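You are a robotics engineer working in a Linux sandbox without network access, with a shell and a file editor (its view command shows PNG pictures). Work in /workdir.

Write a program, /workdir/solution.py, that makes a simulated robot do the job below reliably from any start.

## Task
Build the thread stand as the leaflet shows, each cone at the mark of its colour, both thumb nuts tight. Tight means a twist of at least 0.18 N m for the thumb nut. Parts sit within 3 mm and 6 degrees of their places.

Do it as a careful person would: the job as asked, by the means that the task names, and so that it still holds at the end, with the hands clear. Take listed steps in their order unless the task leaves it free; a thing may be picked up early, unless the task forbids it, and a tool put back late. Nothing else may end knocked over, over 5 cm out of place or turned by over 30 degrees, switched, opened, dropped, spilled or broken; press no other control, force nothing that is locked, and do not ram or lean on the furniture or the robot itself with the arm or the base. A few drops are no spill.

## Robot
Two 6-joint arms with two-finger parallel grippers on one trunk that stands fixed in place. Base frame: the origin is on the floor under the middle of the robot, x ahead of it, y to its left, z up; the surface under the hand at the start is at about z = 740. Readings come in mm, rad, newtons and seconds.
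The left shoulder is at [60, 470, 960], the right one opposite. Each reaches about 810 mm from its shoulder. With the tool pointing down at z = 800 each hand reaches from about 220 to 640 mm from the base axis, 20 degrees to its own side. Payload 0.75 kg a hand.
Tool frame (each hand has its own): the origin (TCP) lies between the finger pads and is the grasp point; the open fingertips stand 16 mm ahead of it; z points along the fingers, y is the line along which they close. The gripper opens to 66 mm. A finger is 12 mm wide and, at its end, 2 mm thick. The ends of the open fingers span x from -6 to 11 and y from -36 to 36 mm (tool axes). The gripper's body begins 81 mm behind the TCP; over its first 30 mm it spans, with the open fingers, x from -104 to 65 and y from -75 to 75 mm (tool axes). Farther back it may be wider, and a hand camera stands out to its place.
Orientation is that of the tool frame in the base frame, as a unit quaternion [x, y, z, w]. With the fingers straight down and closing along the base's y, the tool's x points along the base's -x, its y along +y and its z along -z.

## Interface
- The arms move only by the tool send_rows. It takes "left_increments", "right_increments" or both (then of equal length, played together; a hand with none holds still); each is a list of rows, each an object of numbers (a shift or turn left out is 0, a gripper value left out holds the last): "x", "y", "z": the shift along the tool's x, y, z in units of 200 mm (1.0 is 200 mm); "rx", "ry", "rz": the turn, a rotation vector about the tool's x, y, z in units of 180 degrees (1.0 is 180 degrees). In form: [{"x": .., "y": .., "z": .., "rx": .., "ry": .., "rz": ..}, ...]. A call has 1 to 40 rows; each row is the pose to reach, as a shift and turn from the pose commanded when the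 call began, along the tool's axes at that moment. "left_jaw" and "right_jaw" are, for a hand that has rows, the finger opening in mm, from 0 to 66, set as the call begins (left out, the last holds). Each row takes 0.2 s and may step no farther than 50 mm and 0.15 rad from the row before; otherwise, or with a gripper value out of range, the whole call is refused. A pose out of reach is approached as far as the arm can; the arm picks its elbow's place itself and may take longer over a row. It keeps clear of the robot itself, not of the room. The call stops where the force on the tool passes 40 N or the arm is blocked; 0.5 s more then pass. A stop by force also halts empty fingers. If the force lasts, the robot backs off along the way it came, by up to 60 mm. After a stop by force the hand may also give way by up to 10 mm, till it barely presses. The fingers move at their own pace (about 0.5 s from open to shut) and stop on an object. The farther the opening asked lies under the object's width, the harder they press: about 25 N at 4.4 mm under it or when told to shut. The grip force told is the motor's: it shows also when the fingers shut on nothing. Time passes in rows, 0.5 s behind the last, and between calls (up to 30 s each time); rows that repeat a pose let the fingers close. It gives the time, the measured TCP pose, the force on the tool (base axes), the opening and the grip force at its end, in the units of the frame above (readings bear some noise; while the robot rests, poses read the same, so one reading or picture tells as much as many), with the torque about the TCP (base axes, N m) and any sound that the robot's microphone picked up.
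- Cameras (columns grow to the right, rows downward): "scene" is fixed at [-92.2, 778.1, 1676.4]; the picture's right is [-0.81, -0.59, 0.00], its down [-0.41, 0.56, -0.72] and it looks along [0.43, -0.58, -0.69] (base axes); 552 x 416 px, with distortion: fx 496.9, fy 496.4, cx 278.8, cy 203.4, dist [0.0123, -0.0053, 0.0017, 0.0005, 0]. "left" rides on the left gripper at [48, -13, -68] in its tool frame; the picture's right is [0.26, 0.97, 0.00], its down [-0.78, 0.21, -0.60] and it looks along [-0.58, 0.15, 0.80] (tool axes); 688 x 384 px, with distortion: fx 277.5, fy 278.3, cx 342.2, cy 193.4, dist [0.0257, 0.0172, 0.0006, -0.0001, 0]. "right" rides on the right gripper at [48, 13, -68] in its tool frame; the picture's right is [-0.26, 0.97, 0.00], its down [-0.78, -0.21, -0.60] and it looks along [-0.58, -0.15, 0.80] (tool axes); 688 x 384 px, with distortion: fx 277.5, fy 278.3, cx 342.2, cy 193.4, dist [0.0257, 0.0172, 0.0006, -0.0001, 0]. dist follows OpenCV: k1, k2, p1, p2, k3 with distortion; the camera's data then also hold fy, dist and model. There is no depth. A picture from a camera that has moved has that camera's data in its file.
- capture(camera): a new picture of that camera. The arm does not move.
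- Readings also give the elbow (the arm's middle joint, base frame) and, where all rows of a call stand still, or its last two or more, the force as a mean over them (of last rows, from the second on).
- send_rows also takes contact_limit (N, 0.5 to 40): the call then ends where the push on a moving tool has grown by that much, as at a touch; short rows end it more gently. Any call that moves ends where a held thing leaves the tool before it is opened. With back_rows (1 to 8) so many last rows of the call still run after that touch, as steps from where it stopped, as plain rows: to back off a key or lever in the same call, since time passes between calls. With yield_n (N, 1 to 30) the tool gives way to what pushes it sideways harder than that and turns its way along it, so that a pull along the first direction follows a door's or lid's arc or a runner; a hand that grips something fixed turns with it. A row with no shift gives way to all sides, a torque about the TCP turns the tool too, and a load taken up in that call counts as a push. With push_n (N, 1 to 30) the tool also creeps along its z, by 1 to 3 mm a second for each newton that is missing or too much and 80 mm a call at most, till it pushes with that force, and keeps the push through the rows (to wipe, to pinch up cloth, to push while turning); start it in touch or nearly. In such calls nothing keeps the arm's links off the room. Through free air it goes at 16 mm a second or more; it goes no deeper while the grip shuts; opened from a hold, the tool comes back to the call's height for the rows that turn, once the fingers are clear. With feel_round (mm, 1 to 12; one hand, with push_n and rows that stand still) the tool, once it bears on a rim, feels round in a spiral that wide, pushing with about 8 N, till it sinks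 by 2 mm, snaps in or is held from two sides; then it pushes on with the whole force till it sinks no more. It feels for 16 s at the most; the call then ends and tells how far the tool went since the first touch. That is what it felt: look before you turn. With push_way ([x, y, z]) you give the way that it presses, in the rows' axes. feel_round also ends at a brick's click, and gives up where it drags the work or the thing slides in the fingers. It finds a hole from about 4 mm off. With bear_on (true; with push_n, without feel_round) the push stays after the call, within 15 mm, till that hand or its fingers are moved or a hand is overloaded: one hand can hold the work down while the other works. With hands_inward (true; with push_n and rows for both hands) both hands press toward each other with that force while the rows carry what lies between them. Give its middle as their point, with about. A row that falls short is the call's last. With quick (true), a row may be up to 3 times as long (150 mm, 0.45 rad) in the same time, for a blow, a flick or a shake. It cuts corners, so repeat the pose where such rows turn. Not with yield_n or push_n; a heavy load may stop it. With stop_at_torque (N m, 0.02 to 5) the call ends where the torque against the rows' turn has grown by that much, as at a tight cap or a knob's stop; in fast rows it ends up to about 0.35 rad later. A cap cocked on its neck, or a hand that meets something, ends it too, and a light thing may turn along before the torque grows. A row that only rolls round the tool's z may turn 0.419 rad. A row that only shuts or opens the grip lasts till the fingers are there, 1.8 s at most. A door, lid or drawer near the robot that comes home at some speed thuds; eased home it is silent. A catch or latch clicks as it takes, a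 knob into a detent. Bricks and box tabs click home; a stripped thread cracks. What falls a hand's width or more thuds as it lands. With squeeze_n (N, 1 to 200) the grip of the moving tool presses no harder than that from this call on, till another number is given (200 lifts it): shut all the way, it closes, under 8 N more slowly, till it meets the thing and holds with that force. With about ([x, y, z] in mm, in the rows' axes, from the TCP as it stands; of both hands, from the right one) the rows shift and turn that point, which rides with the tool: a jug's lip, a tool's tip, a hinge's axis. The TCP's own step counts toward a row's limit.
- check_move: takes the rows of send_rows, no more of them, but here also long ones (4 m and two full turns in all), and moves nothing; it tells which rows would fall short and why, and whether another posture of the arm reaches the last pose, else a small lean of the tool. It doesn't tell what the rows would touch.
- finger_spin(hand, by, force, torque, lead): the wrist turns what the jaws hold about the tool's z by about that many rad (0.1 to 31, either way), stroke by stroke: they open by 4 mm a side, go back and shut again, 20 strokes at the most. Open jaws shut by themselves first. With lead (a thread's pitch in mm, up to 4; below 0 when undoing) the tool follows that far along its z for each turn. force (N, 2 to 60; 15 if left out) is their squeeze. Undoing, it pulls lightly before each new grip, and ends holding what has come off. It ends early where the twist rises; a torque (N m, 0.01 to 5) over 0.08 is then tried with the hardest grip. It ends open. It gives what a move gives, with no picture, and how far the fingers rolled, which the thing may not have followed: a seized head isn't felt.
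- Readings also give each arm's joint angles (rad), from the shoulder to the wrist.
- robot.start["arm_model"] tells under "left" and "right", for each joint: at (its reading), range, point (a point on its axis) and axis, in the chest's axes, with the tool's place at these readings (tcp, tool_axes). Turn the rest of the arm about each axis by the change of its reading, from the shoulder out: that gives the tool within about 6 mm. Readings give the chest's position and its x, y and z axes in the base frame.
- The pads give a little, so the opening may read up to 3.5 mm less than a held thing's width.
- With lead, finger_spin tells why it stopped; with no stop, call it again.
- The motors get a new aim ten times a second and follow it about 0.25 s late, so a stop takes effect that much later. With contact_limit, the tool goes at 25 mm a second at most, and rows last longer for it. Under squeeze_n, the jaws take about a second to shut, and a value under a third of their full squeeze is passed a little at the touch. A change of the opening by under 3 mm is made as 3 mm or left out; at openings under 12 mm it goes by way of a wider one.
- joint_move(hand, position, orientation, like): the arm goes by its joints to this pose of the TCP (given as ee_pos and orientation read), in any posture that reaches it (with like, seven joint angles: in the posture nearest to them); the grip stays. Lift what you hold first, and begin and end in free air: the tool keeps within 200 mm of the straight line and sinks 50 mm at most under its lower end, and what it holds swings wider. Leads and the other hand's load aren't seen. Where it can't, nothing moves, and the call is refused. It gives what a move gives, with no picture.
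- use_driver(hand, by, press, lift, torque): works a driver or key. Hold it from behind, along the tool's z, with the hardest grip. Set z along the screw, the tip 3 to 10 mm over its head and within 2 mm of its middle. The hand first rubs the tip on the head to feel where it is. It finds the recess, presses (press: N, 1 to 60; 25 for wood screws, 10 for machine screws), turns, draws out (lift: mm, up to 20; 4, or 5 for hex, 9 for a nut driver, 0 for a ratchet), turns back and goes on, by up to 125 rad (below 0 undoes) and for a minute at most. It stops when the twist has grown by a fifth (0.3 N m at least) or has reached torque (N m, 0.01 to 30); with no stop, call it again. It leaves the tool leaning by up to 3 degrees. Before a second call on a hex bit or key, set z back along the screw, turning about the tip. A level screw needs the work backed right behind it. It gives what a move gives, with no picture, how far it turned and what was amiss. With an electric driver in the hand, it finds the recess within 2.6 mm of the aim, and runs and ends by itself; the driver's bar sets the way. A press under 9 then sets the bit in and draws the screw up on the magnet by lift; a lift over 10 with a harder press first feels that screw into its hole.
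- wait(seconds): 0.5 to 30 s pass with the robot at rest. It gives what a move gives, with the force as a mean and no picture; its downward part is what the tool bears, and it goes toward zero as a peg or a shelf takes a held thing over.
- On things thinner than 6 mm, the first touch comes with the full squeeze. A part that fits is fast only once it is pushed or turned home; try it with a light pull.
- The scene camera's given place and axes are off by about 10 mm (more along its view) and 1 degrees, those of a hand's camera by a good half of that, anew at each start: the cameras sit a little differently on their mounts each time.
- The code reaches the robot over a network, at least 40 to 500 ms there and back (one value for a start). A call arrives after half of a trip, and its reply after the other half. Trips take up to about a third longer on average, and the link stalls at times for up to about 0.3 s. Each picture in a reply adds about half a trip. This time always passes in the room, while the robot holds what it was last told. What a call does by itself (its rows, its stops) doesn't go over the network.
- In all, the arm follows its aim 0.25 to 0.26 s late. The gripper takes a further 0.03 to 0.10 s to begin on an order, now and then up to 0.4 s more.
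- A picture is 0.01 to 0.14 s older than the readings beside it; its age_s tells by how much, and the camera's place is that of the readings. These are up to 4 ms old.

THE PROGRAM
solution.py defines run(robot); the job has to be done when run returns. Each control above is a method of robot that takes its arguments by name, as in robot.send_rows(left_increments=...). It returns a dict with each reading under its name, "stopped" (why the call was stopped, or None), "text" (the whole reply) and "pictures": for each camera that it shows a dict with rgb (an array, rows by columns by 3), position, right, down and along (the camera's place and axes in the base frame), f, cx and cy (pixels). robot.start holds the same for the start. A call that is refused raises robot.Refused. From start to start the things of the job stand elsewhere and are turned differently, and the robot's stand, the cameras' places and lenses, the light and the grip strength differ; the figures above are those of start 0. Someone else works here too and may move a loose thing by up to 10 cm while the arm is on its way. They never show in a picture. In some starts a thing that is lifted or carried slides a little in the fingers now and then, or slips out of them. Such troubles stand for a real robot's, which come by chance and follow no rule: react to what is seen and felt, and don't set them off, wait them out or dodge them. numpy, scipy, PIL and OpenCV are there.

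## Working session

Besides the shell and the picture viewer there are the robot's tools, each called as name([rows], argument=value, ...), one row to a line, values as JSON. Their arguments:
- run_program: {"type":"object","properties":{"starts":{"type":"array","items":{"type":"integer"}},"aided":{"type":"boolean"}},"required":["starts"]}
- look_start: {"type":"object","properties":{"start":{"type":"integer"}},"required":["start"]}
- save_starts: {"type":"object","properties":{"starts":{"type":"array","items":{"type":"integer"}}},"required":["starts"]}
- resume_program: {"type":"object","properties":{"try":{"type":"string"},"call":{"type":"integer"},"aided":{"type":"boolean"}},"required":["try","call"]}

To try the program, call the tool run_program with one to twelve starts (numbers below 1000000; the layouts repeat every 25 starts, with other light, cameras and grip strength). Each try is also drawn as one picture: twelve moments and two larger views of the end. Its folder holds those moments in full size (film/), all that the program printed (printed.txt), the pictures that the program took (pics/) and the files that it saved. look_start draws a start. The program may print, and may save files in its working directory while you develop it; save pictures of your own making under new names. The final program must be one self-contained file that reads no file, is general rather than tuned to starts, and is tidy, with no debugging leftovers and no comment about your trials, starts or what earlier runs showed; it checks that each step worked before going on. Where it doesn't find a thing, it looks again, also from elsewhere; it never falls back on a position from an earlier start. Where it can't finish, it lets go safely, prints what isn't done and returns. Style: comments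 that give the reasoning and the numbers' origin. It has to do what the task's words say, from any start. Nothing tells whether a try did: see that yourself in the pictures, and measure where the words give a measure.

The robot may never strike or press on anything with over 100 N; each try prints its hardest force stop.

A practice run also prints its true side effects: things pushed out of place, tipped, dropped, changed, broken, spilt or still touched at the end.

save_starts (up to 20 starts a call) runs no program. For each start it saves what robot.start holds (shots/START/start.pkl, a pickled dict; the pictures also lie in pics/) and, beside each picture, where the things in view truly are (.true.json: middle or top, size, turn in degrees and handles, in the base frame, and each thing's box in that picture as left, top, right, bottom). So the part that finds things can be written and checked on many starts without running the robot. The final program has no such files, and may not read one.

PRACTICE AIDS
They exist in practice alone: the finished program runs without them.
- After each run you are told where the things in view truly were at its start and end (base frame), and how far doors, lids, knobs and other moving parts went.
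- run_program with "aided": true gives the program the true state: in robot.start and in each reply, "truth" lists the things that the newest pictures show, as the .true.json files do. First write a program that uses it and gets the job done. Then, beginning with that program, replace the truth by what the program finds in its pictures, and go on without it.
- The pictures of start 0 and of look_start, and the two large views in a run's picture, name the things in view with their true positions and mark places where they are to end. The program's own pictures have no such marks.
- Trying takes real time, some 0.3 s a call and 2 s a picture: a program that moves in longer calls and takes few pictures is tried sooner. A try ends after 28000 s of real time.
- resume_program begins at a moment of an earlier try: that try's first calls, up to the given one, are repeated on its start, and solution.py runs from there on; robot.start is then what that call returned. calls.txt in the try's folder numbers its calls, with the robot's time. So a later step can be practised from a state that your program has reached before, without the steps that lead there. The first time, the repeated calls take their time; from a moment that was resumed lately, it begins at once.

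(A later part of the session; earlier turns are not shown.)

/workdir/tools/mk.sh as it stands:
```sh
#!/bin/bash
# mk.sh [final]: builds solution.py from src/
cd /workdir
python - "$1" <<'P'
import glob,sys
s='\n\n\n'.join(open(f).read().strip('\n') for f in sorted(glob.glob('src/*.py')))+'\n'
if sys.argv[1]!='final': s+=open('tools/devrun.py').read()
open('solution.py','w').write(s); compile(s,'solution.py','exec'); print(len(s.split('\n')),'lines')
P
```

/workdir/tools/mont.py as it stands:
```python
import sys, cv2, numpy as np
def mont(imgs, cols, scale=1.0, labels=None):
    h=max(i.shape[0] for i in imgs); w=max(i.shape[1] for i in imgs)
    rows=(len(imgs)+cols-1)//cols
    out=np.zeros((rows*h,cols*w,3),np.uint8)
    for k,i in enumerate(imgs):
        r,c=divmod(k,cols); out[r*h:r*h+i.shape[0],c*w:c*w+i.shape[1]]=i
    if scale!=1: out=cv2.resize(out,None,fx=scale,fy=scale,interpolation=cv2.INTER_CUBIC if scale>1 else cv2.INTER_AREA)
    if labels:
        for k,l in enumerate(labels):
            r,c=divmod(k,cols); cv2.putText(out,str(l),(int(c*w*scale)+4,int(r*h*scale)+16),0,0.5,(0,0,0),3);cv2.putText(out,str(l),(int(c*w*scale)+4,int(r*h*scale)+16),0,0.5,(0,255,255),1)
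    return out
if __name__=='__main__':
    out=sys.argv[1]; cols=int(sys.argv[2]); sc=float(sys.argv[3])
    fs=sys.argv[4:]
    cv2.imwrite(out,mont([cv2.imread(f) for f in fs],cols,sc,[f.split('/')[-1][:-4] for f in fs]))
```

```bash
cd /workdir && cat src/h_handle.py src/i_job.py tools/devrun.py tools/exp1.py
```

```text
# ----------------------------------------------------------------------------
# Handling: looking round, picking, carrying and fitting parts.
# ----------------------------------------------------------------------------

# Tool poses (x, y, z, azimuth, lean), higher than any part, whose pictures cover the work place.
SURVEY = {"left": [(300, 200, 1080, 0, 5), (420, 140, 1060, 10, 10), (440, 420, 1070, -10, 15),
                   (270, 450, 1080, -25, 0)],
          "right": [(400, -100, 1040, 45, 15), (270, -40, 1080, 10, 0), (400, -220, 1050, 10, 12),
                    (270, -260, 1060, 15, 0)]}
PARKED = {"left": (250, 560, 1060, 0, 5), "right": (250, -400, 1040, 0, 5)}

# In the fingers, about the point of the pinch: how well a part sits, and how it may slip.
GRIP_SPREAD = np.diag([0.5, 0.3, 0.5, 0.4 * DEG, 1.0 * DEG, 0.5 * DEG]) ** 2
GRIP_SLACK = np.diag([3.0, 0.4, 3.0, 1.0 * DEG, 6.0 * DEG, 1.0 * DEG]) ** 2


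def tool_at(x, y, z, azimuth, lean):
    return pose((x, y, z), leaning(azimuth * DEG, lean * DEG))


class Place:
    """Where a part belongs on the foot, or a spot on the bench (no parent).  The part goes
    on from rise mm higher up, by one of these arms, and finds its way in from catch mm off."""

    def __init__(self, name, kind, parent, local, arms, rise=0.0, catch=1.0):
        self.name, self.kind, self.parent, self.local = name, kind, parent, local
        self.arms, self.rise, self.catch = arms, rise, catch
        self.part = None

    @property
    def pose(self):
        return self.parent.pose @ self.local if self.parent else self.local


class Hunt:
    """Where to try next for a hole that is believed at offset 0: each try that
    meets the rim makes the offsets within catch of it less likely."""

    def __init__(self, catch):
        self.catch = catch
        self.offsets = np.dstack(np.mgrid[-14:15, -14:15]).reshape(-1, 2) * catch / 3
        self.odds = (1 + (self.offsets ** 2).sum(1) / catch ** 2 / 3) ** -2.5

    def caught(self, offsets):
        return np.exp(-(cdist(offsets, self.offsets) / self.catch) ** 4)

    def best(self):
        return self.offsets[np.argmax(self.caught(self.offsets) @ self.odds)]

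    def failed(self, offset):
        self.odds *= 1 - 0.85 * self.caught([offset])[0]


class Handler(Planner):
    def travel(self, arm, T):
        arm.find_aim()
        arm.follow(self.route(arm, arm.joints(T)))

    def park(self, arm):
        T = tool_at(*PARKED[arm.side])
        if np.linalg.norm((arm.pose - T)[:3, 3]) > 40:
            self.travel(arm, T)

    def inspect(self, arm, points, distance, slant=45):
        """Goes to look at these points.  Gives the shot, or None if the arm has no view of them."""
        T = self.vantage(arm, points, distance, slant)
        if T is None:
            return None
        self.travel(arm, T)
        if arm.gap < FULL_GAP - 3 and not arm.load:
            arm.set_jaw(FULL_GAP)
        return self.look(arm)

    def survey(self):
        """Finds the parts, and with them where each arm truly is."""
        shots = []
        self.park(self.right)
        for arm in self.arms:
            for place in SURVEY[arm.side]:
                self.travel(arm, tool_at(*place))
                shots.append(self.shoot(arm, fingers=True))
            self.park(arm)
            if not any(self.anchor(shot) for shot in shots if shot.arm is arm):
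                raise Trouble(f"the {arm.side} camera does not show the foot")
        for shot in shots:
            self.match(shot, self.foot)
            self.match(shot, self.leaflet)
        self.find(shots)
        self.refilter(shots)

    def pick(self, move):
        arm, part, hold, planned = move.arm, move.part, HOLDS[move.part.kind], move.part.pose

        def tool(distance):
            return backed(part.pose @ move.grip, distance)

        def still_there():
            shot = self.look(arm)
            if part.lost or np.linalg.norm((part.pose - planned)[:3, 3]) > 8:
                raise Trouble(f"the {part.kind.name} has been moved")
            return part in shot.fits

        self.park(self.other(arm))
        if arm.gap > hold.opening + 3:
            arm.set_jaw(hold.opening)
        far = arm.joints(tool(APPROACH + 90))       # a first look, before the hand is among the things
        if in_range(far, 0.05) and self.clearance(arm, far, arm.gap, travelling=True) > 15:
            self.travel(arm, tool(APPROACH + 90))
            still_there()
        self.travel(arm, tool(APPROACH))
        if arm.gap < hold.opening - 3:
            arm.set_jaw(hold.opening)
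        seen = still_there()
        arm.glide(tool(APPROACH / 3))
        if not (still_there() or seen):
            part.lost = True
            raise Trouble(f"the {part.kind.name} is not in view")
        for distance in (5, 0):
            arm.glide(tool(distance), 4)
        arm.set_jaw(0)
        if not -4 < arm.gap - hold.width < 2:
            raise Trouble(f"the fingers missed the {part.kind.name}")
        # The pads centre the part and set it parallel to themselves.
        pinch = pose(hold.pinch)
        off = untwist(inverse(arm.pose @ pinch) @ part.pose @ move.grip @ pinch) * (1, 0, 1, 0, 1, 0)
        carry = adjoint(move.grip @ pinch)
        part.put(arm, pinch @ twist(off) @ inverse(move.grip @ pinch), carry @ GRIP_SPREAD @ carry.T)
        part.slack, arm.load, arm.held_gap = carry @ GRIP_SLACK @ carry.T, part, arm.gap
        arm.glide(raised(arm.pose, hold.lift), 5, free=False)
        self.look(arm)

    def facing(self, arm, place):
        """The turn about its own axis with which the load is best set on the place."""
        part = arm.load
        scores, grips = self.rate(arm, part.kind, place.pose[None], inverse(part.local)[None], place.rise)
        if scores[0, 0] == -np.inf:
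            raise Trouble(f"the {part.kind.name} cannot be set down as it is held")
        return grips[0, 0] @ part.local

    def put(self, arm, place):
        part, turned, offset = arm.load, self.facing(arm, place), (0, 0)

        def tool(height):
            return shifted(place.pose @ turned, (*offset, height)) @ inverse(part.local)

        def off_place():
            return (part.pose - place.pose)[:3, 3]

        self.travel(arm, tool(place.rise + 22))
        self.look(arm)
        if place.rise:
            hunt = Hunt(place.catch)
            for tries in range(14):
                # Coming down in small steps keeps each joint on one side of its friction.
                offset = hunt.best()
                arm.glide(tool(place.rise + 10), 3)
                if tries % 3 == 0:
                    self.look(arm)
                for height in (6, 3):
                    arm.glide(tool(place.rise + height))
                arm.glide(tool(place.rise - 9), 2.5, free=False)
                if off_place()[2] < place.rise - 5.5:
                    break
                hunt.failed(off_place()[:2])
                arm.glide(tool(place.rise + 17), 4, free=False)
            else:
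                raise Trouble(f"the {part.kind.name} does not go on")
            offset = off_place()[:2]
            self.look(arm)
        for height in np.linspace(off_place()[2], 4, int(off_place()[2] / 25) + 2)[1:]:
            arm.glide(tool(height), 5, free=False)
        arm.glide(tool(-1.5), 2.5, free=False)
        self.look(arm)
        self.release(arm, place, turned)

    def release(self, arm, place, turned):
        part = arm.load
        arm.set_jaw(HOLDS[part.kind].opening)
        arm.load = None
        if place.parent:
            part.slack = POST_PLAY if part.kind is POST else spread(0.5, 3, 1, 1)
            part.put(place.parent, place.local @ turned, part.slack / 2)
            place.part = part
            self.foot.loosen(FOOT.level(0.5))
        else:
            part.stand(standing(*part.pose[:2, 3], TABLE_Z, yaw_of(part.pose)), part.kind.level(2))
        arm.glide(backed(arm.pose, APPROACH), 7)
        self.look(arm)
# ----------------------------------------------------------------------------
# The job: the leaflet's steps, and what to do when one of them fails.
# ----------------------------------------------------------------------------

SEAT = 16.0         # the height on the foot at which dishes and posts come to rest
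STUD_TOP = SEAT + POST_TOP


class Span(Place):
    """The bar's place.  The posts have some play, so it is reckoned from where their tops are."""

    def __init__(self, foot, posts, arms):
        super().__init__("the guide bar", BAR, foot, pose((SEAT + POST_SHOULDER) * UP), arms, POST_TOP - POST_SHOULDER)
        self.posts = posts

    def shoulders(self):
        return np.array([apply((place.part or place).pose, POST_SHOULDER * UP) for place in self.posts])

    @property
    def pose(self):
        left, right = self.shoulders()
        return standing(*(left + right) / 2, np.arctan2(right[0] - left[0], left[1] - right[1]))


class Job(Handler):
    def __init__(self, robot):
        super().__init__(robot)

        def on_foot(name, kind, y, seat, top, catch, arms=self.arms):
            return Place(name, kind, self.foot, pose((0, y, seat)), arms, top - seat, catch)

        spindles = list(zip(("left", "middle", "right"), SPINDLES))
        self.dishes = [on_foot(f"the {side} dish", DISH, y, SEAT, SPINDLE_TOP, 1.0) for side, y in spindles]
        self.holders = [on_foot(f"the {side} holder", HOLDER, y, SEAT + HUB_TOP, SPINDLE_TOP, 1.0) for side, y in spindles]
        self.posts = [on_foot(f"the {arm.side} post", POST, y, SEAT, SOCKET_TOP, 1.8)
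                      for arm, y in zip(self.arms, SOCKETS)]
        self.cones = [on_foot(f"the {side} cone", CONE, y, SEAT + 3, SPINDLE_TOP, 4.0) for side, y in spindles]
        self.bars = [Span(self.foot, self.posts, self.arms)]
        self.nuts = [on_foot(f"the {arm.side} thumb nut", NUT, y, SEAT + POST_SHOULDER + BAR_TOP, STUD_TOP, 1.0, [arm])
                     for arm, y in zip(self.arms, SOCKETS)]
        # Within a step of the leaflet the tall parts go on from the right, away from the arm that brings them.
        self.steps = [self.dishes, self.holders, *([place] for place in self.posts[::-1] + self.cones[::-1]),
                      self.bars, self.nuts]
        self.places = sum(self.steps, [])
        self.nuts_out = False

    def loose(self, kind):
        return [part for part in self.of(kind) if all(place.part is not part for place in self.places)]

    def cone_for(self, place):
        """Pairs cones and marks so that the colours, as logarithms, differ least."""
        marks = np.log(np.array([self.foot.colour(spot) for spot in range(3)]) + 15)
        order = min(itertools.permutations(self.of(CONE)),
                    key=lambda cones: ((np.log(np.array([cone.colour() for cone in cones]) + 15) - marks) ** 2).sum())
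        return order[self.cones.index(place)]

    def direct(self, parts, places):
        """The best move of one of these parts to one of these places, with that place."""
        options = [(self.moves(part, place.pose[None], place.rise, place.arms)[0], place) for part in parts for place in places]
        return max((option for option in options if option[0]), key=lambda option: option[0].score, default=None)

    def aside(self, move):
        return move and (move, Place("a free spot", move.part.kind, None, move.goal, [move.arm]))

    def finished(self, kinds=(POST, CONE, BAR)):
        """Poses for the loose parts of these kinds, as on the finished stand."""
        return {part: place.pose for kind in kinds for part, place in
                zip(self.loose(kind), (place for place in self.places if place.kind is kind and not place.part))}

    def bring_out_nut(self):
        """The nuts lie behind the foot, where the finished stand will bar the way.  Gives a
        move to a spot from which the hand that is to turn one can take it later, if needed."""
        later, nuts = self.finished(), self.loose(NUT)
        for place in self.nuts:
            with self.supposing(later):
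                ready = self.direct(nuts, [place])
            if ready and ready[0].score > 9:
                nuts.remove(ready[0].part)
                continue
            move = best_of(move for nut in nuts for move in self.relays(nut, place, later))
            if move and move.score > (ready[0].score + 3 if ready else 0):
                return self.aside(move)
            if ready:
                nuts.remove(ready[0].part)
        with self.supposing(later):     # what is left can change hands later, if some hand can get at it
            nuts = [nut for nut in nuts if not self.direct([nut], self.nuts)]
        return self.aside(best_of(move for nut in nuts for place in self.nuts for move in self.relays(nut, place, later)))

    def clear_way(self, parts, places):
        """A move that takes a cone, or a small part, out of the way of these parts."""
        for other in self.loose(CONE) + self.loose(NUT) + self.loose(HOLDER):
            with self.supposing({other: raised(other.pose, -500)}):
                if other in parts or not self.direct(parts, places):
                    continue
            goal = next(place for place in self.places if place.kind is other.kind and not place.part)
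            for move in sorted(self.relays(other, goal), key=lambda move: -move.score):
                with self.supposing({other: move.goal}):
                    if self.direct(parts, places):
                        return self.aside(move)
        return None

    def next_move(self, places):
        kind = places[0].kind
        parts = [self.cone_for(places[0])] if kind is CONE else self.loose(kind)
        if kind is POST and not self.nuts_out:
            found = self.bring_out_nut()
            if found:
                return found
            self.nuts_out = True
        relays = (move for part in parts for place in places for move in self.relays(part, place))
        return (self.direct(parts, places) or kind not in (POST, BAR) and self.aside(best_of(relays))
                or self.clear_way(parts, places))

    def open_places(self):
        step = next((step for step in self.steps if not all(place.part for place in step)), [])
        return [place for place in step if not place.part]

    def advance(self):
        if not self.open_places():
            return False
        found = self.next_move(self.open_places())
        if not found:
            raise Trouble("no way")
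        move, place = found
        self.pick(move)
        self.put(move.arm, place)
        return True

    def build(self):
        if self.foot.lost:
            self.survey()
        while self.advance():
            pass


def run(robot):
    Job(robot).build()


# ============================ development wrapper ============================
exec(open('/workdir/tools/devlib.py').read())
import os, traceback
_LOG=open('log.txt','w',buffering=1)
def say(*a): print(*a,file=_LOG)
class _Rec:
    def __init__(s,r,n=0): s._r=r; s.start=r.start; s.Refused=r.Refused; s.n=n; s.last=r.start; s.t=0; s.f=open('replies.pkl','wb'); s.truth={}; s._save('start',{},r.start)
    def _save(s,name,kw,o):
        pickle.dump((s.n,name,kw,{k:({c:{a:b for a,b in p.items() if a!='rgb'} for c,p in v.items()} if k=='pictures' else v) for k,v in o.items()}),s.f); s.f.flush()
    def __getattr__(s,name):
        if name.startswith('_'): raise AttributeError(name)
        f=getattr(s._r,name)
        def g(**kw):
            o=f(**kw); s.n+=1; s.t=o.get('time_s',s.t); s._save(name,kw,o)
            if name=='capture': s.truth=o.get('truth')
            else: s.last=o
            extra=[l for l in o['text'].split('\n') if not l.startswith(('time_s','left_','right_','chest','left joints','right joints','taken'))]
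            if extra or o['stopped']: say(f'   #{s.n} {name}:',o['stopped'],extra)
            return o
        return g
    def __getstate__(s): return {}
def _wrap(cls,name,before=None,after=None):
    f=getattr(cls,name)
    def g(self,*a,**k):
        c=before(self,*a,**k) if before else None
        r=f(self,*a,**k)
        if after: after(self,r,c,*a,**k)
        return r
    setattr(cls,name,g)
def _tag(): return f'#{_R.n} t{_R.t:.0f}'
def _glide(arm,r,c,goal,step=8,**k):
    pt=arm.load.local[:3,3] if arm.load else np.zeros(3); m=arm.miss(goal,pt); z=apply(goal,pt)[2]
    say(f'   {_tag()} {arm.side[0]} glide z{z-740:.1f} miss {m} rot {untwist(inverse(goal)@arm.pose)[3:]/DEG} F {arm.force} g{arm.gap} lag {((arm.q-arm.aim)*1000).round().astype(int)}',r or '')
_wrap(Arm,'glide',after=_glide)
_wrap(Arm,'set_jaw',after=lambda arm,r,c,*a,**k: say(f'   {_tag()} {arm.side[0]} jaw {a} -> {arm.gap} f{arm.grip_force} F {arm.force}'))
_wrap(Handler,'travel',before=lambda s,*a,**k:(time.process_time(),_R.t),after=lambda s,r,c,arm,T,*a,**k: say(f'  {_tag()} {arm.side[0]} travel {T[:3,3].round()} miss {arm.miss(T,np.zeros(3))} cpu {time.process_time()-c[0]:.1f} dur {_R.t-c[1]:.1f}'))
_wrap(Handler,'pick',before=lambda s,m,*a,**k: say(f'{_tag()} PICK {m.part.kind.name} at {m.part.pose[:3,3].round()} by {m.arm.side} lean {180-tilt_of(m.grip)/DEG:.0f} score {m.score:.1f}'))
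_wrap(Handler,'put',before=lambda s,arm,place,*a,**k: say(f'{_tag()} PUT {place.name} at {place.pose[:3,3].round()}'))
def _shoot(s,shot,c,*a,**k): shot.n=_R.n; shot.rejected={}; _SHOTS.append(shot)
_SHOTS=[]
_wrap(World,'shoot',after=_shoot)
def _measure(shot,fit,c,kind,*a):
    shot.lastfit=fit
_wrap(Shot,'measure',after=_measure)
def _match(s,r,c,shot,part):
    if not r and getattr(shot,'lastfit',None): shot.rejected[part]=shot.lastfit
_wrap(World,'match',after=_match)
def _flush():
    os.makedirs('ov',exist_ok=True)
    for sh in _SHOTS: cv2.imwrite(f'ov/{sh.n:04d}.jpg',overlay(sh),[cv2.IMWRITE_JPEG_QUALITY,92])
    _SHOTS.clear()
def _look_b(s,arm,*a,**k): return {p:(p.local.copy(),p.pose) for p in s.parts},time.process_time()
def _look(s,shot,c,arm,*a,**k):
    t=''
    for p in s.parts:
        d=untwist(inverse(c[0][p][0])@p.local); f=shot.fits.get(p)
        if p is arm.load or p is s.foot and f or np.abs(d[:3]).max()>.7 or p in shot.missed:
            g=f or shot.rejected.get(p)
            t+=f' {p.kind.name[:5]}'+('*' if p is arm.load else '')+(f'[{100*g.support:.0f}/{g.amount:.0f}]' if g else '')+('MISS' if p in shot.missed else '')+('LOST' if p.lost else '')+(f'{d[:3].round(1)}{(d[3:]/DEG).round(1)}' if np.abs(d[:3]).max()>.15 else '')
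    say(f'  {_tag()} {arm.side[0]} look cpu {time.process_time()-c[1]:.1f}:{t}'); _flush()
_wrap(World,'look',before=_look_b,after=_look)
def _survey(s,*a,**k):
    _flush(); say('leaflet',s.leaflet.pose[:3,3],'zeros',[(a.zeros*1000).round() for a in s.arms])
    st=int(os.getcwd().split('start')[-1])%25
    if st<20: report(s,truth_of(st),say)
_wrap(Handler,'survey',after=_survey)
def _dump(s,path):
    os.makedirs(os.path.dirname(path),exist_ok=True)
    class P(pickle.Pickler):
        def persistent_id(_,o): return ('kind',o.name) if isinstance(o,Kind) else ('robot',) if isinstance(o,_Rec) else ('class',o.__name__) if isinstance(o,type) and globals().get(o.__name__) is o else None
    keep=s.open_view
    if path[0]=='l': s.open_view={}
    P(open(path,'wb')).dump(s); s.open_view=keep
def _checkpoint(s,*a,**k): _dump(s,f'ck/{_R.n:04d}.pkl'); say(f'== checkpoint {_R.n}')
_wrap(World,'look',before=lambda s,arm,*a,**k:_dump(s,f'lk/{_R.n+1:04d}.pkl'))
_wrap(Job,'advance',before=_checkpoint)
def _restore(path,robot):
    kinds={k.name:k for k in globals().values() if isinstance(k,Kind)}
    class U(pickle.Unpickler):
        def persistent_load(_,i): return kinds[i[1]] if i[0]=='kind' else robot if i[0]=='robot' else globals()[i[1]]
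    return U(open(path,'rb')).load()
_plain_run=run
def run(robot):
    global _R
    st=os.getcwd().split('start')[-1]; cfg=json.load(open('/workdir/resume.json')).get(st) if os.path.exists('/workdir/resume.json') and 'arm_model' not in robot.start or robot.start.get('time_s',1)>0 else None
    _R=_Rec(robot,cfg[1] if cfg else 0); t0=time.time()
    try:
        if cfg:
            job=_restore(f'/workdir/runs/{cfg[0]}/ck/{cfg[1]:04d}.pkl',_R)
            if os.path.exists('/workdir/tools/hook.py'): exec(open('/workdir/tools/hook.py').read(),globals()); hook(job)
            else: job.build()
        else: _plain_run(_R)
    except BaseException:
        say(traceback.format_exc()); print(traceback.format_exc()[-300:])
    _flush(); print(f'calls {_R.n} sim {_R.t:.0f} real {time.time()-t0:.0f} cpu {time.process_time():.0f}')
def _exp(robot):
    job=Job(robot); job.steps=job.steps[2:4]; job.build()
    for k in range(2):
        for pl in job.posts:
            job.inspect(job.left,[apply(pl.pose,(0,0,POST_TOP+2))],170,50); say('post',pl.part.local[:3,3],untwist(inverse(pl.local)@pl.part.local@inverse(standing(0,0,0,np.round(yaw_of(pl.part.local)/(np.pi/2))*np.pi/2)))[3:]/DEG,apply(pl.part.local,(0,0,POST_TOP)))
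    _checkpoint(job)
_plain_run=_exp
```

```bash
cd /workdir && rm -f resume.json tools/hook.py && tools/mk.sh && ls runs && cat tools/devlib.py && cat tools/offplan.py
```

```text
1877 lines
002_start1
003_start1
004_start0
005_start0
005_start2
005_start5
005_start8
006_start0
006_start3
006_start8
007_start0
007_start8
008_start1
008_start3
008_start5
009_start1
010_start1
010_start5
011_start3
011_start9
import sys,json,pickle,time
sys.path.insert(0,'/workdir/tools')
from mont import mont
np.set_printoptions(precision=2, suppress=True, linewidth=170)
NAMES={'thread stand foot':FOOT,'square post':POST,'cone dish':DISH,'cone holder':HOLDER,'thumb nut':NUT,'binding thread cone':CONE,'thread guide bar':BAR}
def truth_of(st):
    tr={}
    for c in ['scene','left','right']:
        for x in json.load(open(f'/workdir/shots/{st}/pics/000_{c}.true.json'))['things']: tr[tuple(x['centre'])]=x
    return list(tr.values())
def true_pose(t): return standing(*t['centre'][:2],t['foot_top_z'][0],0. if NAMES[t['name']].round else (t['yaw']+90)*DEG)
def report(w,truth,out=print):
    s=''
    for p in w.parts:
        c=[true_pose(t) for t in truth if NAMES.get(t['name']) is p.kind]
        if p.lost: s+=f' {p.kind.name}:LOST'
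        elif c:
            d=min((p.pose[:3,3]-T[:3,3] for T in c),key=np.linalg.norm); s+=f' {p.kind.name[:4]}:{d[0]:.1f},{d[1]:.1f}'
    out(s)
def overlay(shot):
    im=np.clip(shot.view.rgb,0,255).astype(np.uint8)[:,:,::-1].copy()
    for part,f in list(shot.fits.items())+list(getattr(shot,'rejected',{}).items()):
        ok=shot.fits.get(part) is f
        for p,w in zip(f.samples.uv,f.found): cv2.circle(im,tuple((p*16).astype(int)),11,((255,0,0) if ok else (0,160,0)) if w>.4 else (0,0,255),-1,cv2.LINE_AA,4)
        c=np.clip(np.median(f.samples.uv,0),(0,10),(640,380)).astype(int)
        for col,th in(((0,0,0),3),((0,255,255) if ok else (80,80,255),1)): cv2.putText(im,'%d/%d'%(100*f.support,f.amount),tuple(c+8),0,0.38,col,th,cv2.LINE_AA)
    return im
def zoom(shot,part,size=440,fit=None,plain=False):
    f=fit or shot.fits[part]; uv=f.samples.uv; c=(uv.min(0)+uv.max(0))/2; h=max(np.ptp(uv,axis=0).max()/2+12,20); k=size/2/h
    M=np.array([[k,0,size/2-k*c[0]],[0,k,size/2-k*c[1]]]); im=cv2.warpAffine(np.clip(shot.view.rgb*shot.view.gain,0,255).astype(np.uint8)[:,:,::-1],M,(size,size),flags=cv2.INTER_CUBIC)
    if not plain:
        for p,w in zip(uv@M[:,:2].T+M[:,2],f.found): cv2.circle(im,tuple((p*16).astype(int)),20,(255,0,0) if w>.4 else (255,0,255),-1,cv2.LINE_AA,4)
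    return im
import glob,pickle,sys,time,json
for f in sorted(glob.glob('/workdir/src/[a-i]_*.py')): exec(open(f).read())
exec(open('/workdir/tools/devlib.py').read())
class Fake:
    def __init__(s,start): s.start=start
def setup(st):
    w=Job(Fake(pickle.load(open(f'/workdir/shots/{st}/start.pkl','rb')))); tr=truth_of(st)
    for t in tr:
        if t['name'] in NAMES: next(p for p in w.of(NAMES[t['name']]) if p.lost).stand(true_pose(t),spread())
    a,b=(p.pose[:3,3] for p in w.of(POST)); w.rack.stand(standing(*(a+b)[:2]/2,740,np.arctan2(*(b-a)[1::-1])),spread())
    w.rests.stand(raised(w.bar.pose,-14),spread()); w.leaflet.stand(standing(650,55+50*round((w.foot.pose[1,3]-55)/50-.01),740),spread())
    for k,c in enumerate(np.random.default_rng(st).permutation(w.of(CONE))): c.colours=[(0,2,np.eye(3)[k]*100+20)]; w.foot.colours.append((k,2,np.eye(3)[k]*100+20))
    for a in w.arms: a.q=a.joints(tool_at(*PARKED[a.side]))
    return w
def lean_of(T): return round(180-tilt_of(T)/DEG)
ST=[]
def go(w,arm,T):
    t=time.time()
    try: n=len(w.route(arm,arm.joints(T))); r=''; ST.append((time.time()-t,n))
    except Trouble: r='!ROUTE'
    arm.q=arm.joints(T); return r
if __name__=='__main__':
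  for st in map(int,sys.argv[1:]):
    w=setup(st); s=f'{st}:'; t=time.time()
    for _ in range(30):
        places=w.open_places()
        if not places: break
        f=w.next_move(places)
        if not f:
            s+=' FAIL'+places[0].kind.name; p=w.loose(places[0].kind)[0]; p.stand(places[0].pose,spread()); places[0].part=p; continue
        m,pl=f; arm=m.arm; part=m.part; o=w.other(arm); o.q=o.joints(tool_at(*PARKED[o.side])); arm.gap=HOLDS[part.kind].opening
        tag=f'{part.kind.name.split()[-1][0]}{arm.side[0].upper()}{lean_of(m.grip)}:{m.score:.0f}'
        tag+=go(w,arm,backed(part.pose@m.grip,APPROACH)); arm.q=arm.joints(raised(part.pose@m.grip,HOLDS[part.kind].lift))
        part.put(arm,inverse(m.grip),spread()); arm.load=part; arm.gap=HOLDS[part.kind].width
        T=pl.pose@w.facing(arm,pl); tag+=go(w,arm,raised(T@m.grip,pl.rise+22)); arm.load=None; part.stand(T,spread()); arm.q=arm.joints(backed(T@m.grip,APPROACH))
        if pl.parent: pl.part=part; s+=' '+tag
        else: s+=f' ({tag}@{T[0,3]:.0f},{T[1,3]:.0f})'
    print(s,'%.0fs'%(time.time()-t),np.mean(ST,0).round(1),np.max(ST,0).round(1),flush=True)
```

run_program(starts=[0,3,9], aided=true)

```text
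start 0: the program ran to its end; ended at 283 s after 198 calls; force stops 0; side effects: creel cone0 is still touched; picture: runs/012_start0/film.png
truly, at the start (base frame, mm): thread stand foot middle [437.0, 80.0, 797.0], turned -89.0 degrees; square post middle [546.0, 249.0, 866.0], turned -96.0 degrees; square post middle [605.0, 242.0, 866.0], turned -96.0 degrees; cone dish middle [323.0, -228.0, 750.0], turned -86.0 degrees; cone holder middle [693.0, 345.0, 757.0], turned -140.0 degrees; binding thread cone middle [591.0, 359.0, 824.0], turned -97.0 degrees; cone dish middle [468.0, -210.0, 750.0], turned -80.0 degrees; cone holder middle [538.0, 19.0, 757.0], turned 100.0 degrees; binding thread cone middle [308.0, 452.0, 824.0], turned 95.0 degrees; cone dish middle [676.0, -267.0, 750.0], turned 31.0 degrees; cone holder middle [579.0, 168.0, 757.0], turned 109.0 degrees; binding thread cone middle [457.0, 363.0, 824.0], turned 6.0 degrees; thread guide bar middle [310.0, 89.0, 758.0], turned -91.0 degrees; thumb nut middle [596.0, -50.0, 749.0], turned -114.0 degrees; thumb nut middle [530.0, -49.0, 749.0], turned 83.0 degrees; toothed pulley middle [320.0, 645.0, 750.0], turned -90.0 degrees
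truly, at the end (base frame, mm): thread stand foot middle [437.0, 80.0, 797.0], turned -89.0 degrees; square post middle [546.0, 249.0, 866.0], turned -96.0 degrees; square post middle [605.0, 242.0, 866.0], turned -96.0 degrees; cone dish middle [437.0, 191.0, 766.0], turned 65.0 degrees; cone holder middle [693.0, 345.0, 757.0], turned -140.0 degrees; binding thread cone middle [589.0, 360.0, 846.0], turned -97.0 degrees; cone dish middle [438.0, -30.0, 766.0], turned 71.0 degrees; cone holder middle [438.0, -30.0, 794.0], turned 116.0 degrees; binding thread cone middle [308.0, 452.0, 824.0], turned 95.0 degrees; cone dish middle [436.0, 80.0, 766.0], turned 76.0 degrees; binding thread cone middle [457.0, 363.0, 824.0], turned 6.0 degrees; thread guide bar middle [310.0, 89.0, 758.0], turned -91.0 degrees; thumb nut middle [596.0, -50.0, 749.0], turned -114.0 degrees; thumb nut middle [530.0, -49.0, 749.0], turned 83.0 degrees; post holder middle [576.0, 246.0, 756.0], turned -6.0 degrees; scrap tray middle [445.0, 503.0, 755.0], turned -90.0 degrees
elf,*a,**k)
  File "solution.py", line 1509, in travel
    arm.follow(self.route(arm, arm.joints(T)))
               ~~~~~~~~~~^^^^^^^^^^^^^^^^^^^^
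  File "solution.py", line 1439, in route
    raise Trouble(f"the {arm.side} arm finds no free way")
<run_path>.Trouble: the left arm finds no free way

calls 198 sim 283 real 425 cpu 24

start 3: the program ran to its end; ended at 53 s after 28 calls; force stops 0; side effects: none; picture: runs/012_start3/film.png
truly, at the start (base frame, mm): thread stand foot middle [426.0, 158.0, 797.0], turned -91.0 degrees; square post middle [549.0, 356.0, 866.0], turned -86.0 degrees; square post middle [609.0, 360.0, 866.0], turned -86.0 degrees; cone dish middle [319.0, -122.0, 750.0], turned -2.0 degrees; cone holder middle [555.0, 284.0, 757.0], turned -61.0 degrees; binding thread cone middle [616.0, 466.0, 824.0], turned -58.0 degrees; cone dish middle [485.0, -137.0, 750.0], turned -88.0 degrees; cone holder middle [562.0, 200.0, 757.0], turned -84.0 degrees; binding thread cone middle [290.0, 504.0, 824.0], turned 36.0 degrees; cone dish middle [647.0, -124.0, 750.0], turned -90.0 degrees; cone holder middle [571.0, 141.0, 757.0], turned 91.0 degrees; binding thread cone middle [477.0, 460.0, 824.0], turned -1.0 degrees; thread guide bar middle [302.0, 191.0, 758.0], turned -95.0 degrees; thumb nut middle [565.0, 48.0, 749.0], turned 66.0 degrees; thumb nut middle [560.0, -40.0, 749.0], turned 76.0 degrees; chain divider middle [370.0, -290.0, 755.0], turned -85.0 degrees
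truly, at the end (base frame, mm): thread stand foot middle [426.0, 158.0, 797.0], turned -91.0 degrees; square post middle [549.0, 356.0, 866.0], turned -86.0 degrees; square post middle [609.0, 360.0, 866.0], turned -86.0 degrees; cone dish middle [319.0, -122.0, 750.0], turned -2.0 degrees; cone holder middle [555.0, 284.0, 757.0], turned -61.0 degrees; binding thread cone middle [616.0, 466.0, 824.0], turned -58.0 degrees; cone dish middle [485.0, -137.0, 750.0], turned -88.0 degrees; cone holder middle [562.0, 200.0, 757.0], turned -84.0 degrees; binding thread cone middle [290.0, 504.0, 824.0], turned 36.0 degrees; cone dish middle [729.0, -150.0, 750.0], turned -90.0 degrees; cone holder middle [571.0, 141.0, 757.0], turned 91.0 degrees; binding thread cone middle [477.0, 460.0, 824.0], turned -1.0 degrees; thread guide bar middle [302.0, 191.0, 758.0], turned -95.0 degrees; thumb nut middle [565.0, 48.0, 749.0], turned 66.0 degrees; thumb nut middle [560.0, -40.0, 749.0], turned 76.0 degrees; chain divider middle [490.0, -290.0, 755.0], turned -98.0 degrees
tion.py", line 1807, in g
    r=f(self,*a,**k)
  File "solution.py", line 1567, in pick
    if not (still_there() or seen):
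            ~~~~~~~~~~~^^
  File "solution.py", line 1552, in still_there
    raise Trouble(f"the {part.kind.name} has been moved")
<run_path>.Trouble: the dish has been moved

calls 28 sim 52 real 74 cpu 9

start 9: the program ran to its end; ended at 797 s after 532 calls; force stops 0; side effects: none; picture: runs/012_start9/film.png
truly, at the start (base frame, mm): thread stand foot middle [429.0, 72.0, 797.0], turned -88.0 degrees; square post middle [546.0, 217.0, 866.0], turned -55.0 degrees; square post middle [595.0, 252.0, 866.0], turned -55.0 degrees; cone dish middle [340.0, -226.0, 750.0], turned 95.0 degrees; cone holder middle [590.0, 91.0, 757.0], turned 167.0 degrees; binding thread cone middle [619.0, 352.0, 824.0], turned -169.0 degrees; cone dish middle [475.0, -224.0, 750.0], turned -90.0 degrees; cone holder middle [604.0, -42.0, 757.0], turned 108.0 degrees; binding thread cone middle [303.0, 452.0, 824.0], turned -178.0 degrees; cone dish middle [621.0, -259.0, 750.0], turned 31.0 degrees; cone holder middle [555.0, 23.0, 757.0], turned -144.0 degrees; binding thread cone middle [429.0, 358.0, 824.0], turned 14.0 degrees; thread guide bar middle [318.0, 137.0, 758.0], turned -90.0 degrees; thumb nut middle [537.0, -68.0, 749.0], turned 120.0 degrees; thumb nut middle [582.0, -137.0, 749.0], turned 122.0 degrees; bar rest middle [318.0, 137.0, 747.0], turned -90.0 degrees
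truly, at the end (base frame, mm): thread stand foot middle [429.0, 72.0, 797.0], turned -88.0 degrees; square post middle [434.0, -115.0, 874.0], turned -178.0 degrees; square post middle [424.0, 259.0, 874.0], turned 2.0 degrees; cone dish middle [426.0, 182.0, 766.0], turned -53.0 degrees; binding thread cone middle [425.0, 183.0, 843.0], turned -123.0 degrees; cone dish middle [431.0, -38.0, 766.0], turned 107.0 degrees; binding thread cone middle [430.0, 73.0, 843.0], turned 139.0 degrees; cone dish middle [428.0, 72.0, 766.0], turned 93.0 degrees; binding thread cone middle [432.0, -39.0, 843.0], turned 0.0 degrees; thread guide bar middle [429.0, 71.0, 975.0], turned -88.0 degrees; thumb nut middle [424.0, 259.0, 994.0], turned 107.0 degrees; chain divider middle [370.0, -390.0, 755.0], turned -85.0 degrees; post holder middle [570.0, 234.0, 756.0], turned 35.0 degrees; chain divider middle [430.0, -390.0, 755.0], turned -88.0 degrees; bar rest middle [318.0, 137.0, 747.0], turned -90.0 degrees; chain divider middle [490.0, -390.0, 755.0], turned -98.0 degrees
calls 532 sim 797 real 1197 cpu 54
```

View /workdir/runs/012_start9/film.png

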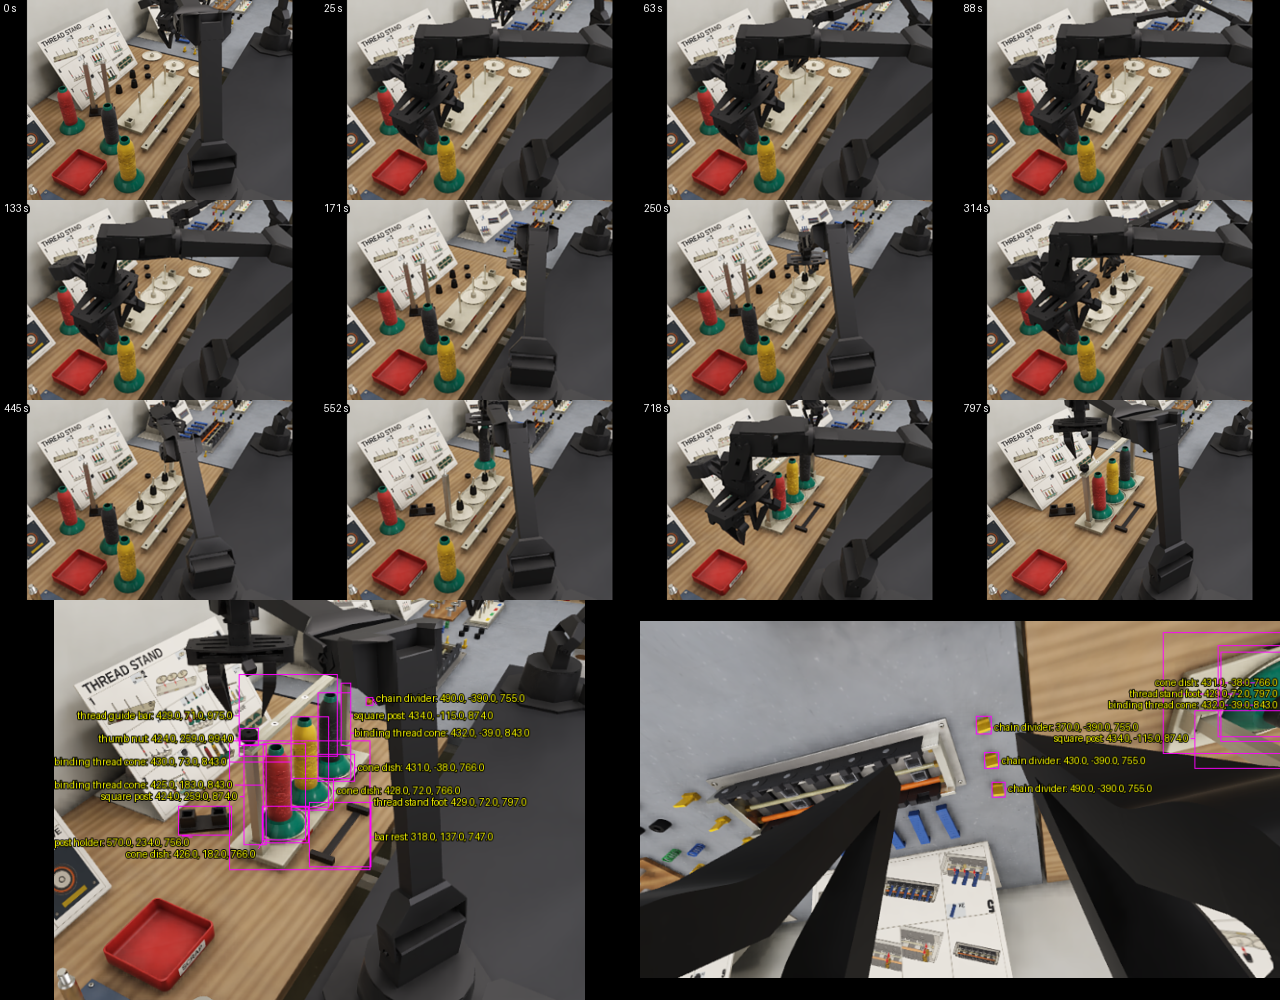

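```bash
cd /workdir && grep -n "PICK\|PUT\|stopped\|   #[0-9]* [a-z_]*:" runs/012_start9/log.txt | cut -c1-220
```

```text
15:#21 t36 PICK dish at [ 617. -260.  740.] by right lean 30 score 12.7
28:#33 t58 PUT the middle dish at [426.  70. 756.]
47:#50 t81 PICK dish at [ 472. -226.  740.] by right lean 30 score 11.9
57:#60 t98 PUT the right dish at [429. -40. 756.]
76:#78 t125 PICK dish at [ 338. -228.  740.] by right lean 30 score 11.8
88:#90 t145 PUT a free spot at [ 283. -132.  740.]
98:#98 t155 PICK dish at [ 283. -133.  740.] by left lean 30 score 11.9
112:#111 t178 PUT the left dish at [422. 180. 756.]
131:#129 t206 PICK holder at [551.  21. 740.] by left lean 25 score 13.6
143:#141 t225 PUT the right holder at [429. -40. 777.]
166:#162 t250 PICK holder at [586.  89. 740.] by left lean 25 score 13.5
176:#171 t261 PUT the middle holder at [426.  70. 776.]
194:#187 t281 PICK holder at [601. -43. 740.] by right lean 30 score 12.5
207:#199 t305 PUT a free spot at [542.   9. 740.]
217:#207 t314 PICK holder at [545.  10. 740.] by left lean 25 score 12.5
230:#219 t338 PUT the left holder at [422. 180. 776.]
253:#240 t366 PICK thumb nut at [ 579. -139.  740.] by right lean 10 score 12.9
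266:#252 t394 PUT a free spot at [304. -99. 740.]
276:#260 t406 PICK post at [542. 215. 748.] by left lean 45 score 10.5
290:#273 t429 PUT the right post at [ 430. -117.  756.]
343:#324 t492 PICK post at [590. 249. 748.] by left lean 35 score 12.1
355:#335 t507 PUT the left post at [420. 256. 756.]
371:#349 t524 PICK cone at [425. 355. 740.] by left lean 30 score 9.2
384:#361 t541 PUT the right cone at [428. -41. 759.]
403:#378 t567 PICK cone at [298. 449. 740.] by left lean 20 score 9.6
415:#389 t583 PUT the middle cone at [425.  69. 759.]
434:#406 t608 PICK cone at [613. 349. 740.] by left lean 30 score 10.7
446:#417 t623 PUT the left cone at [421. 179. 759.]
465:#434 t646 PICK bar at [314. 134. 754.] by left lean 10 score 13.1
478:#446 t664 PUT the guide bar at [425.  70. 971.]
494:#460 t682 PICK thumb nut at [305. -99. 740.] by right lean 0 score 13.9
507:#472 t702 PUT the right thumb nut at [ 430. -117.  979.]
523:#486 t720 PICK thumb nut at [533. -70. 740.] by right lean 20 score 10.8
535:#497 t738 PUT a free spot at [327.   4. 740.]
545:#506 t756 PICK thumb nut at [327.   4. 740.] by left lean 0 score 13.8
558:#518 t778 PUT the left thumb nut at [419. 256. 978.]
```

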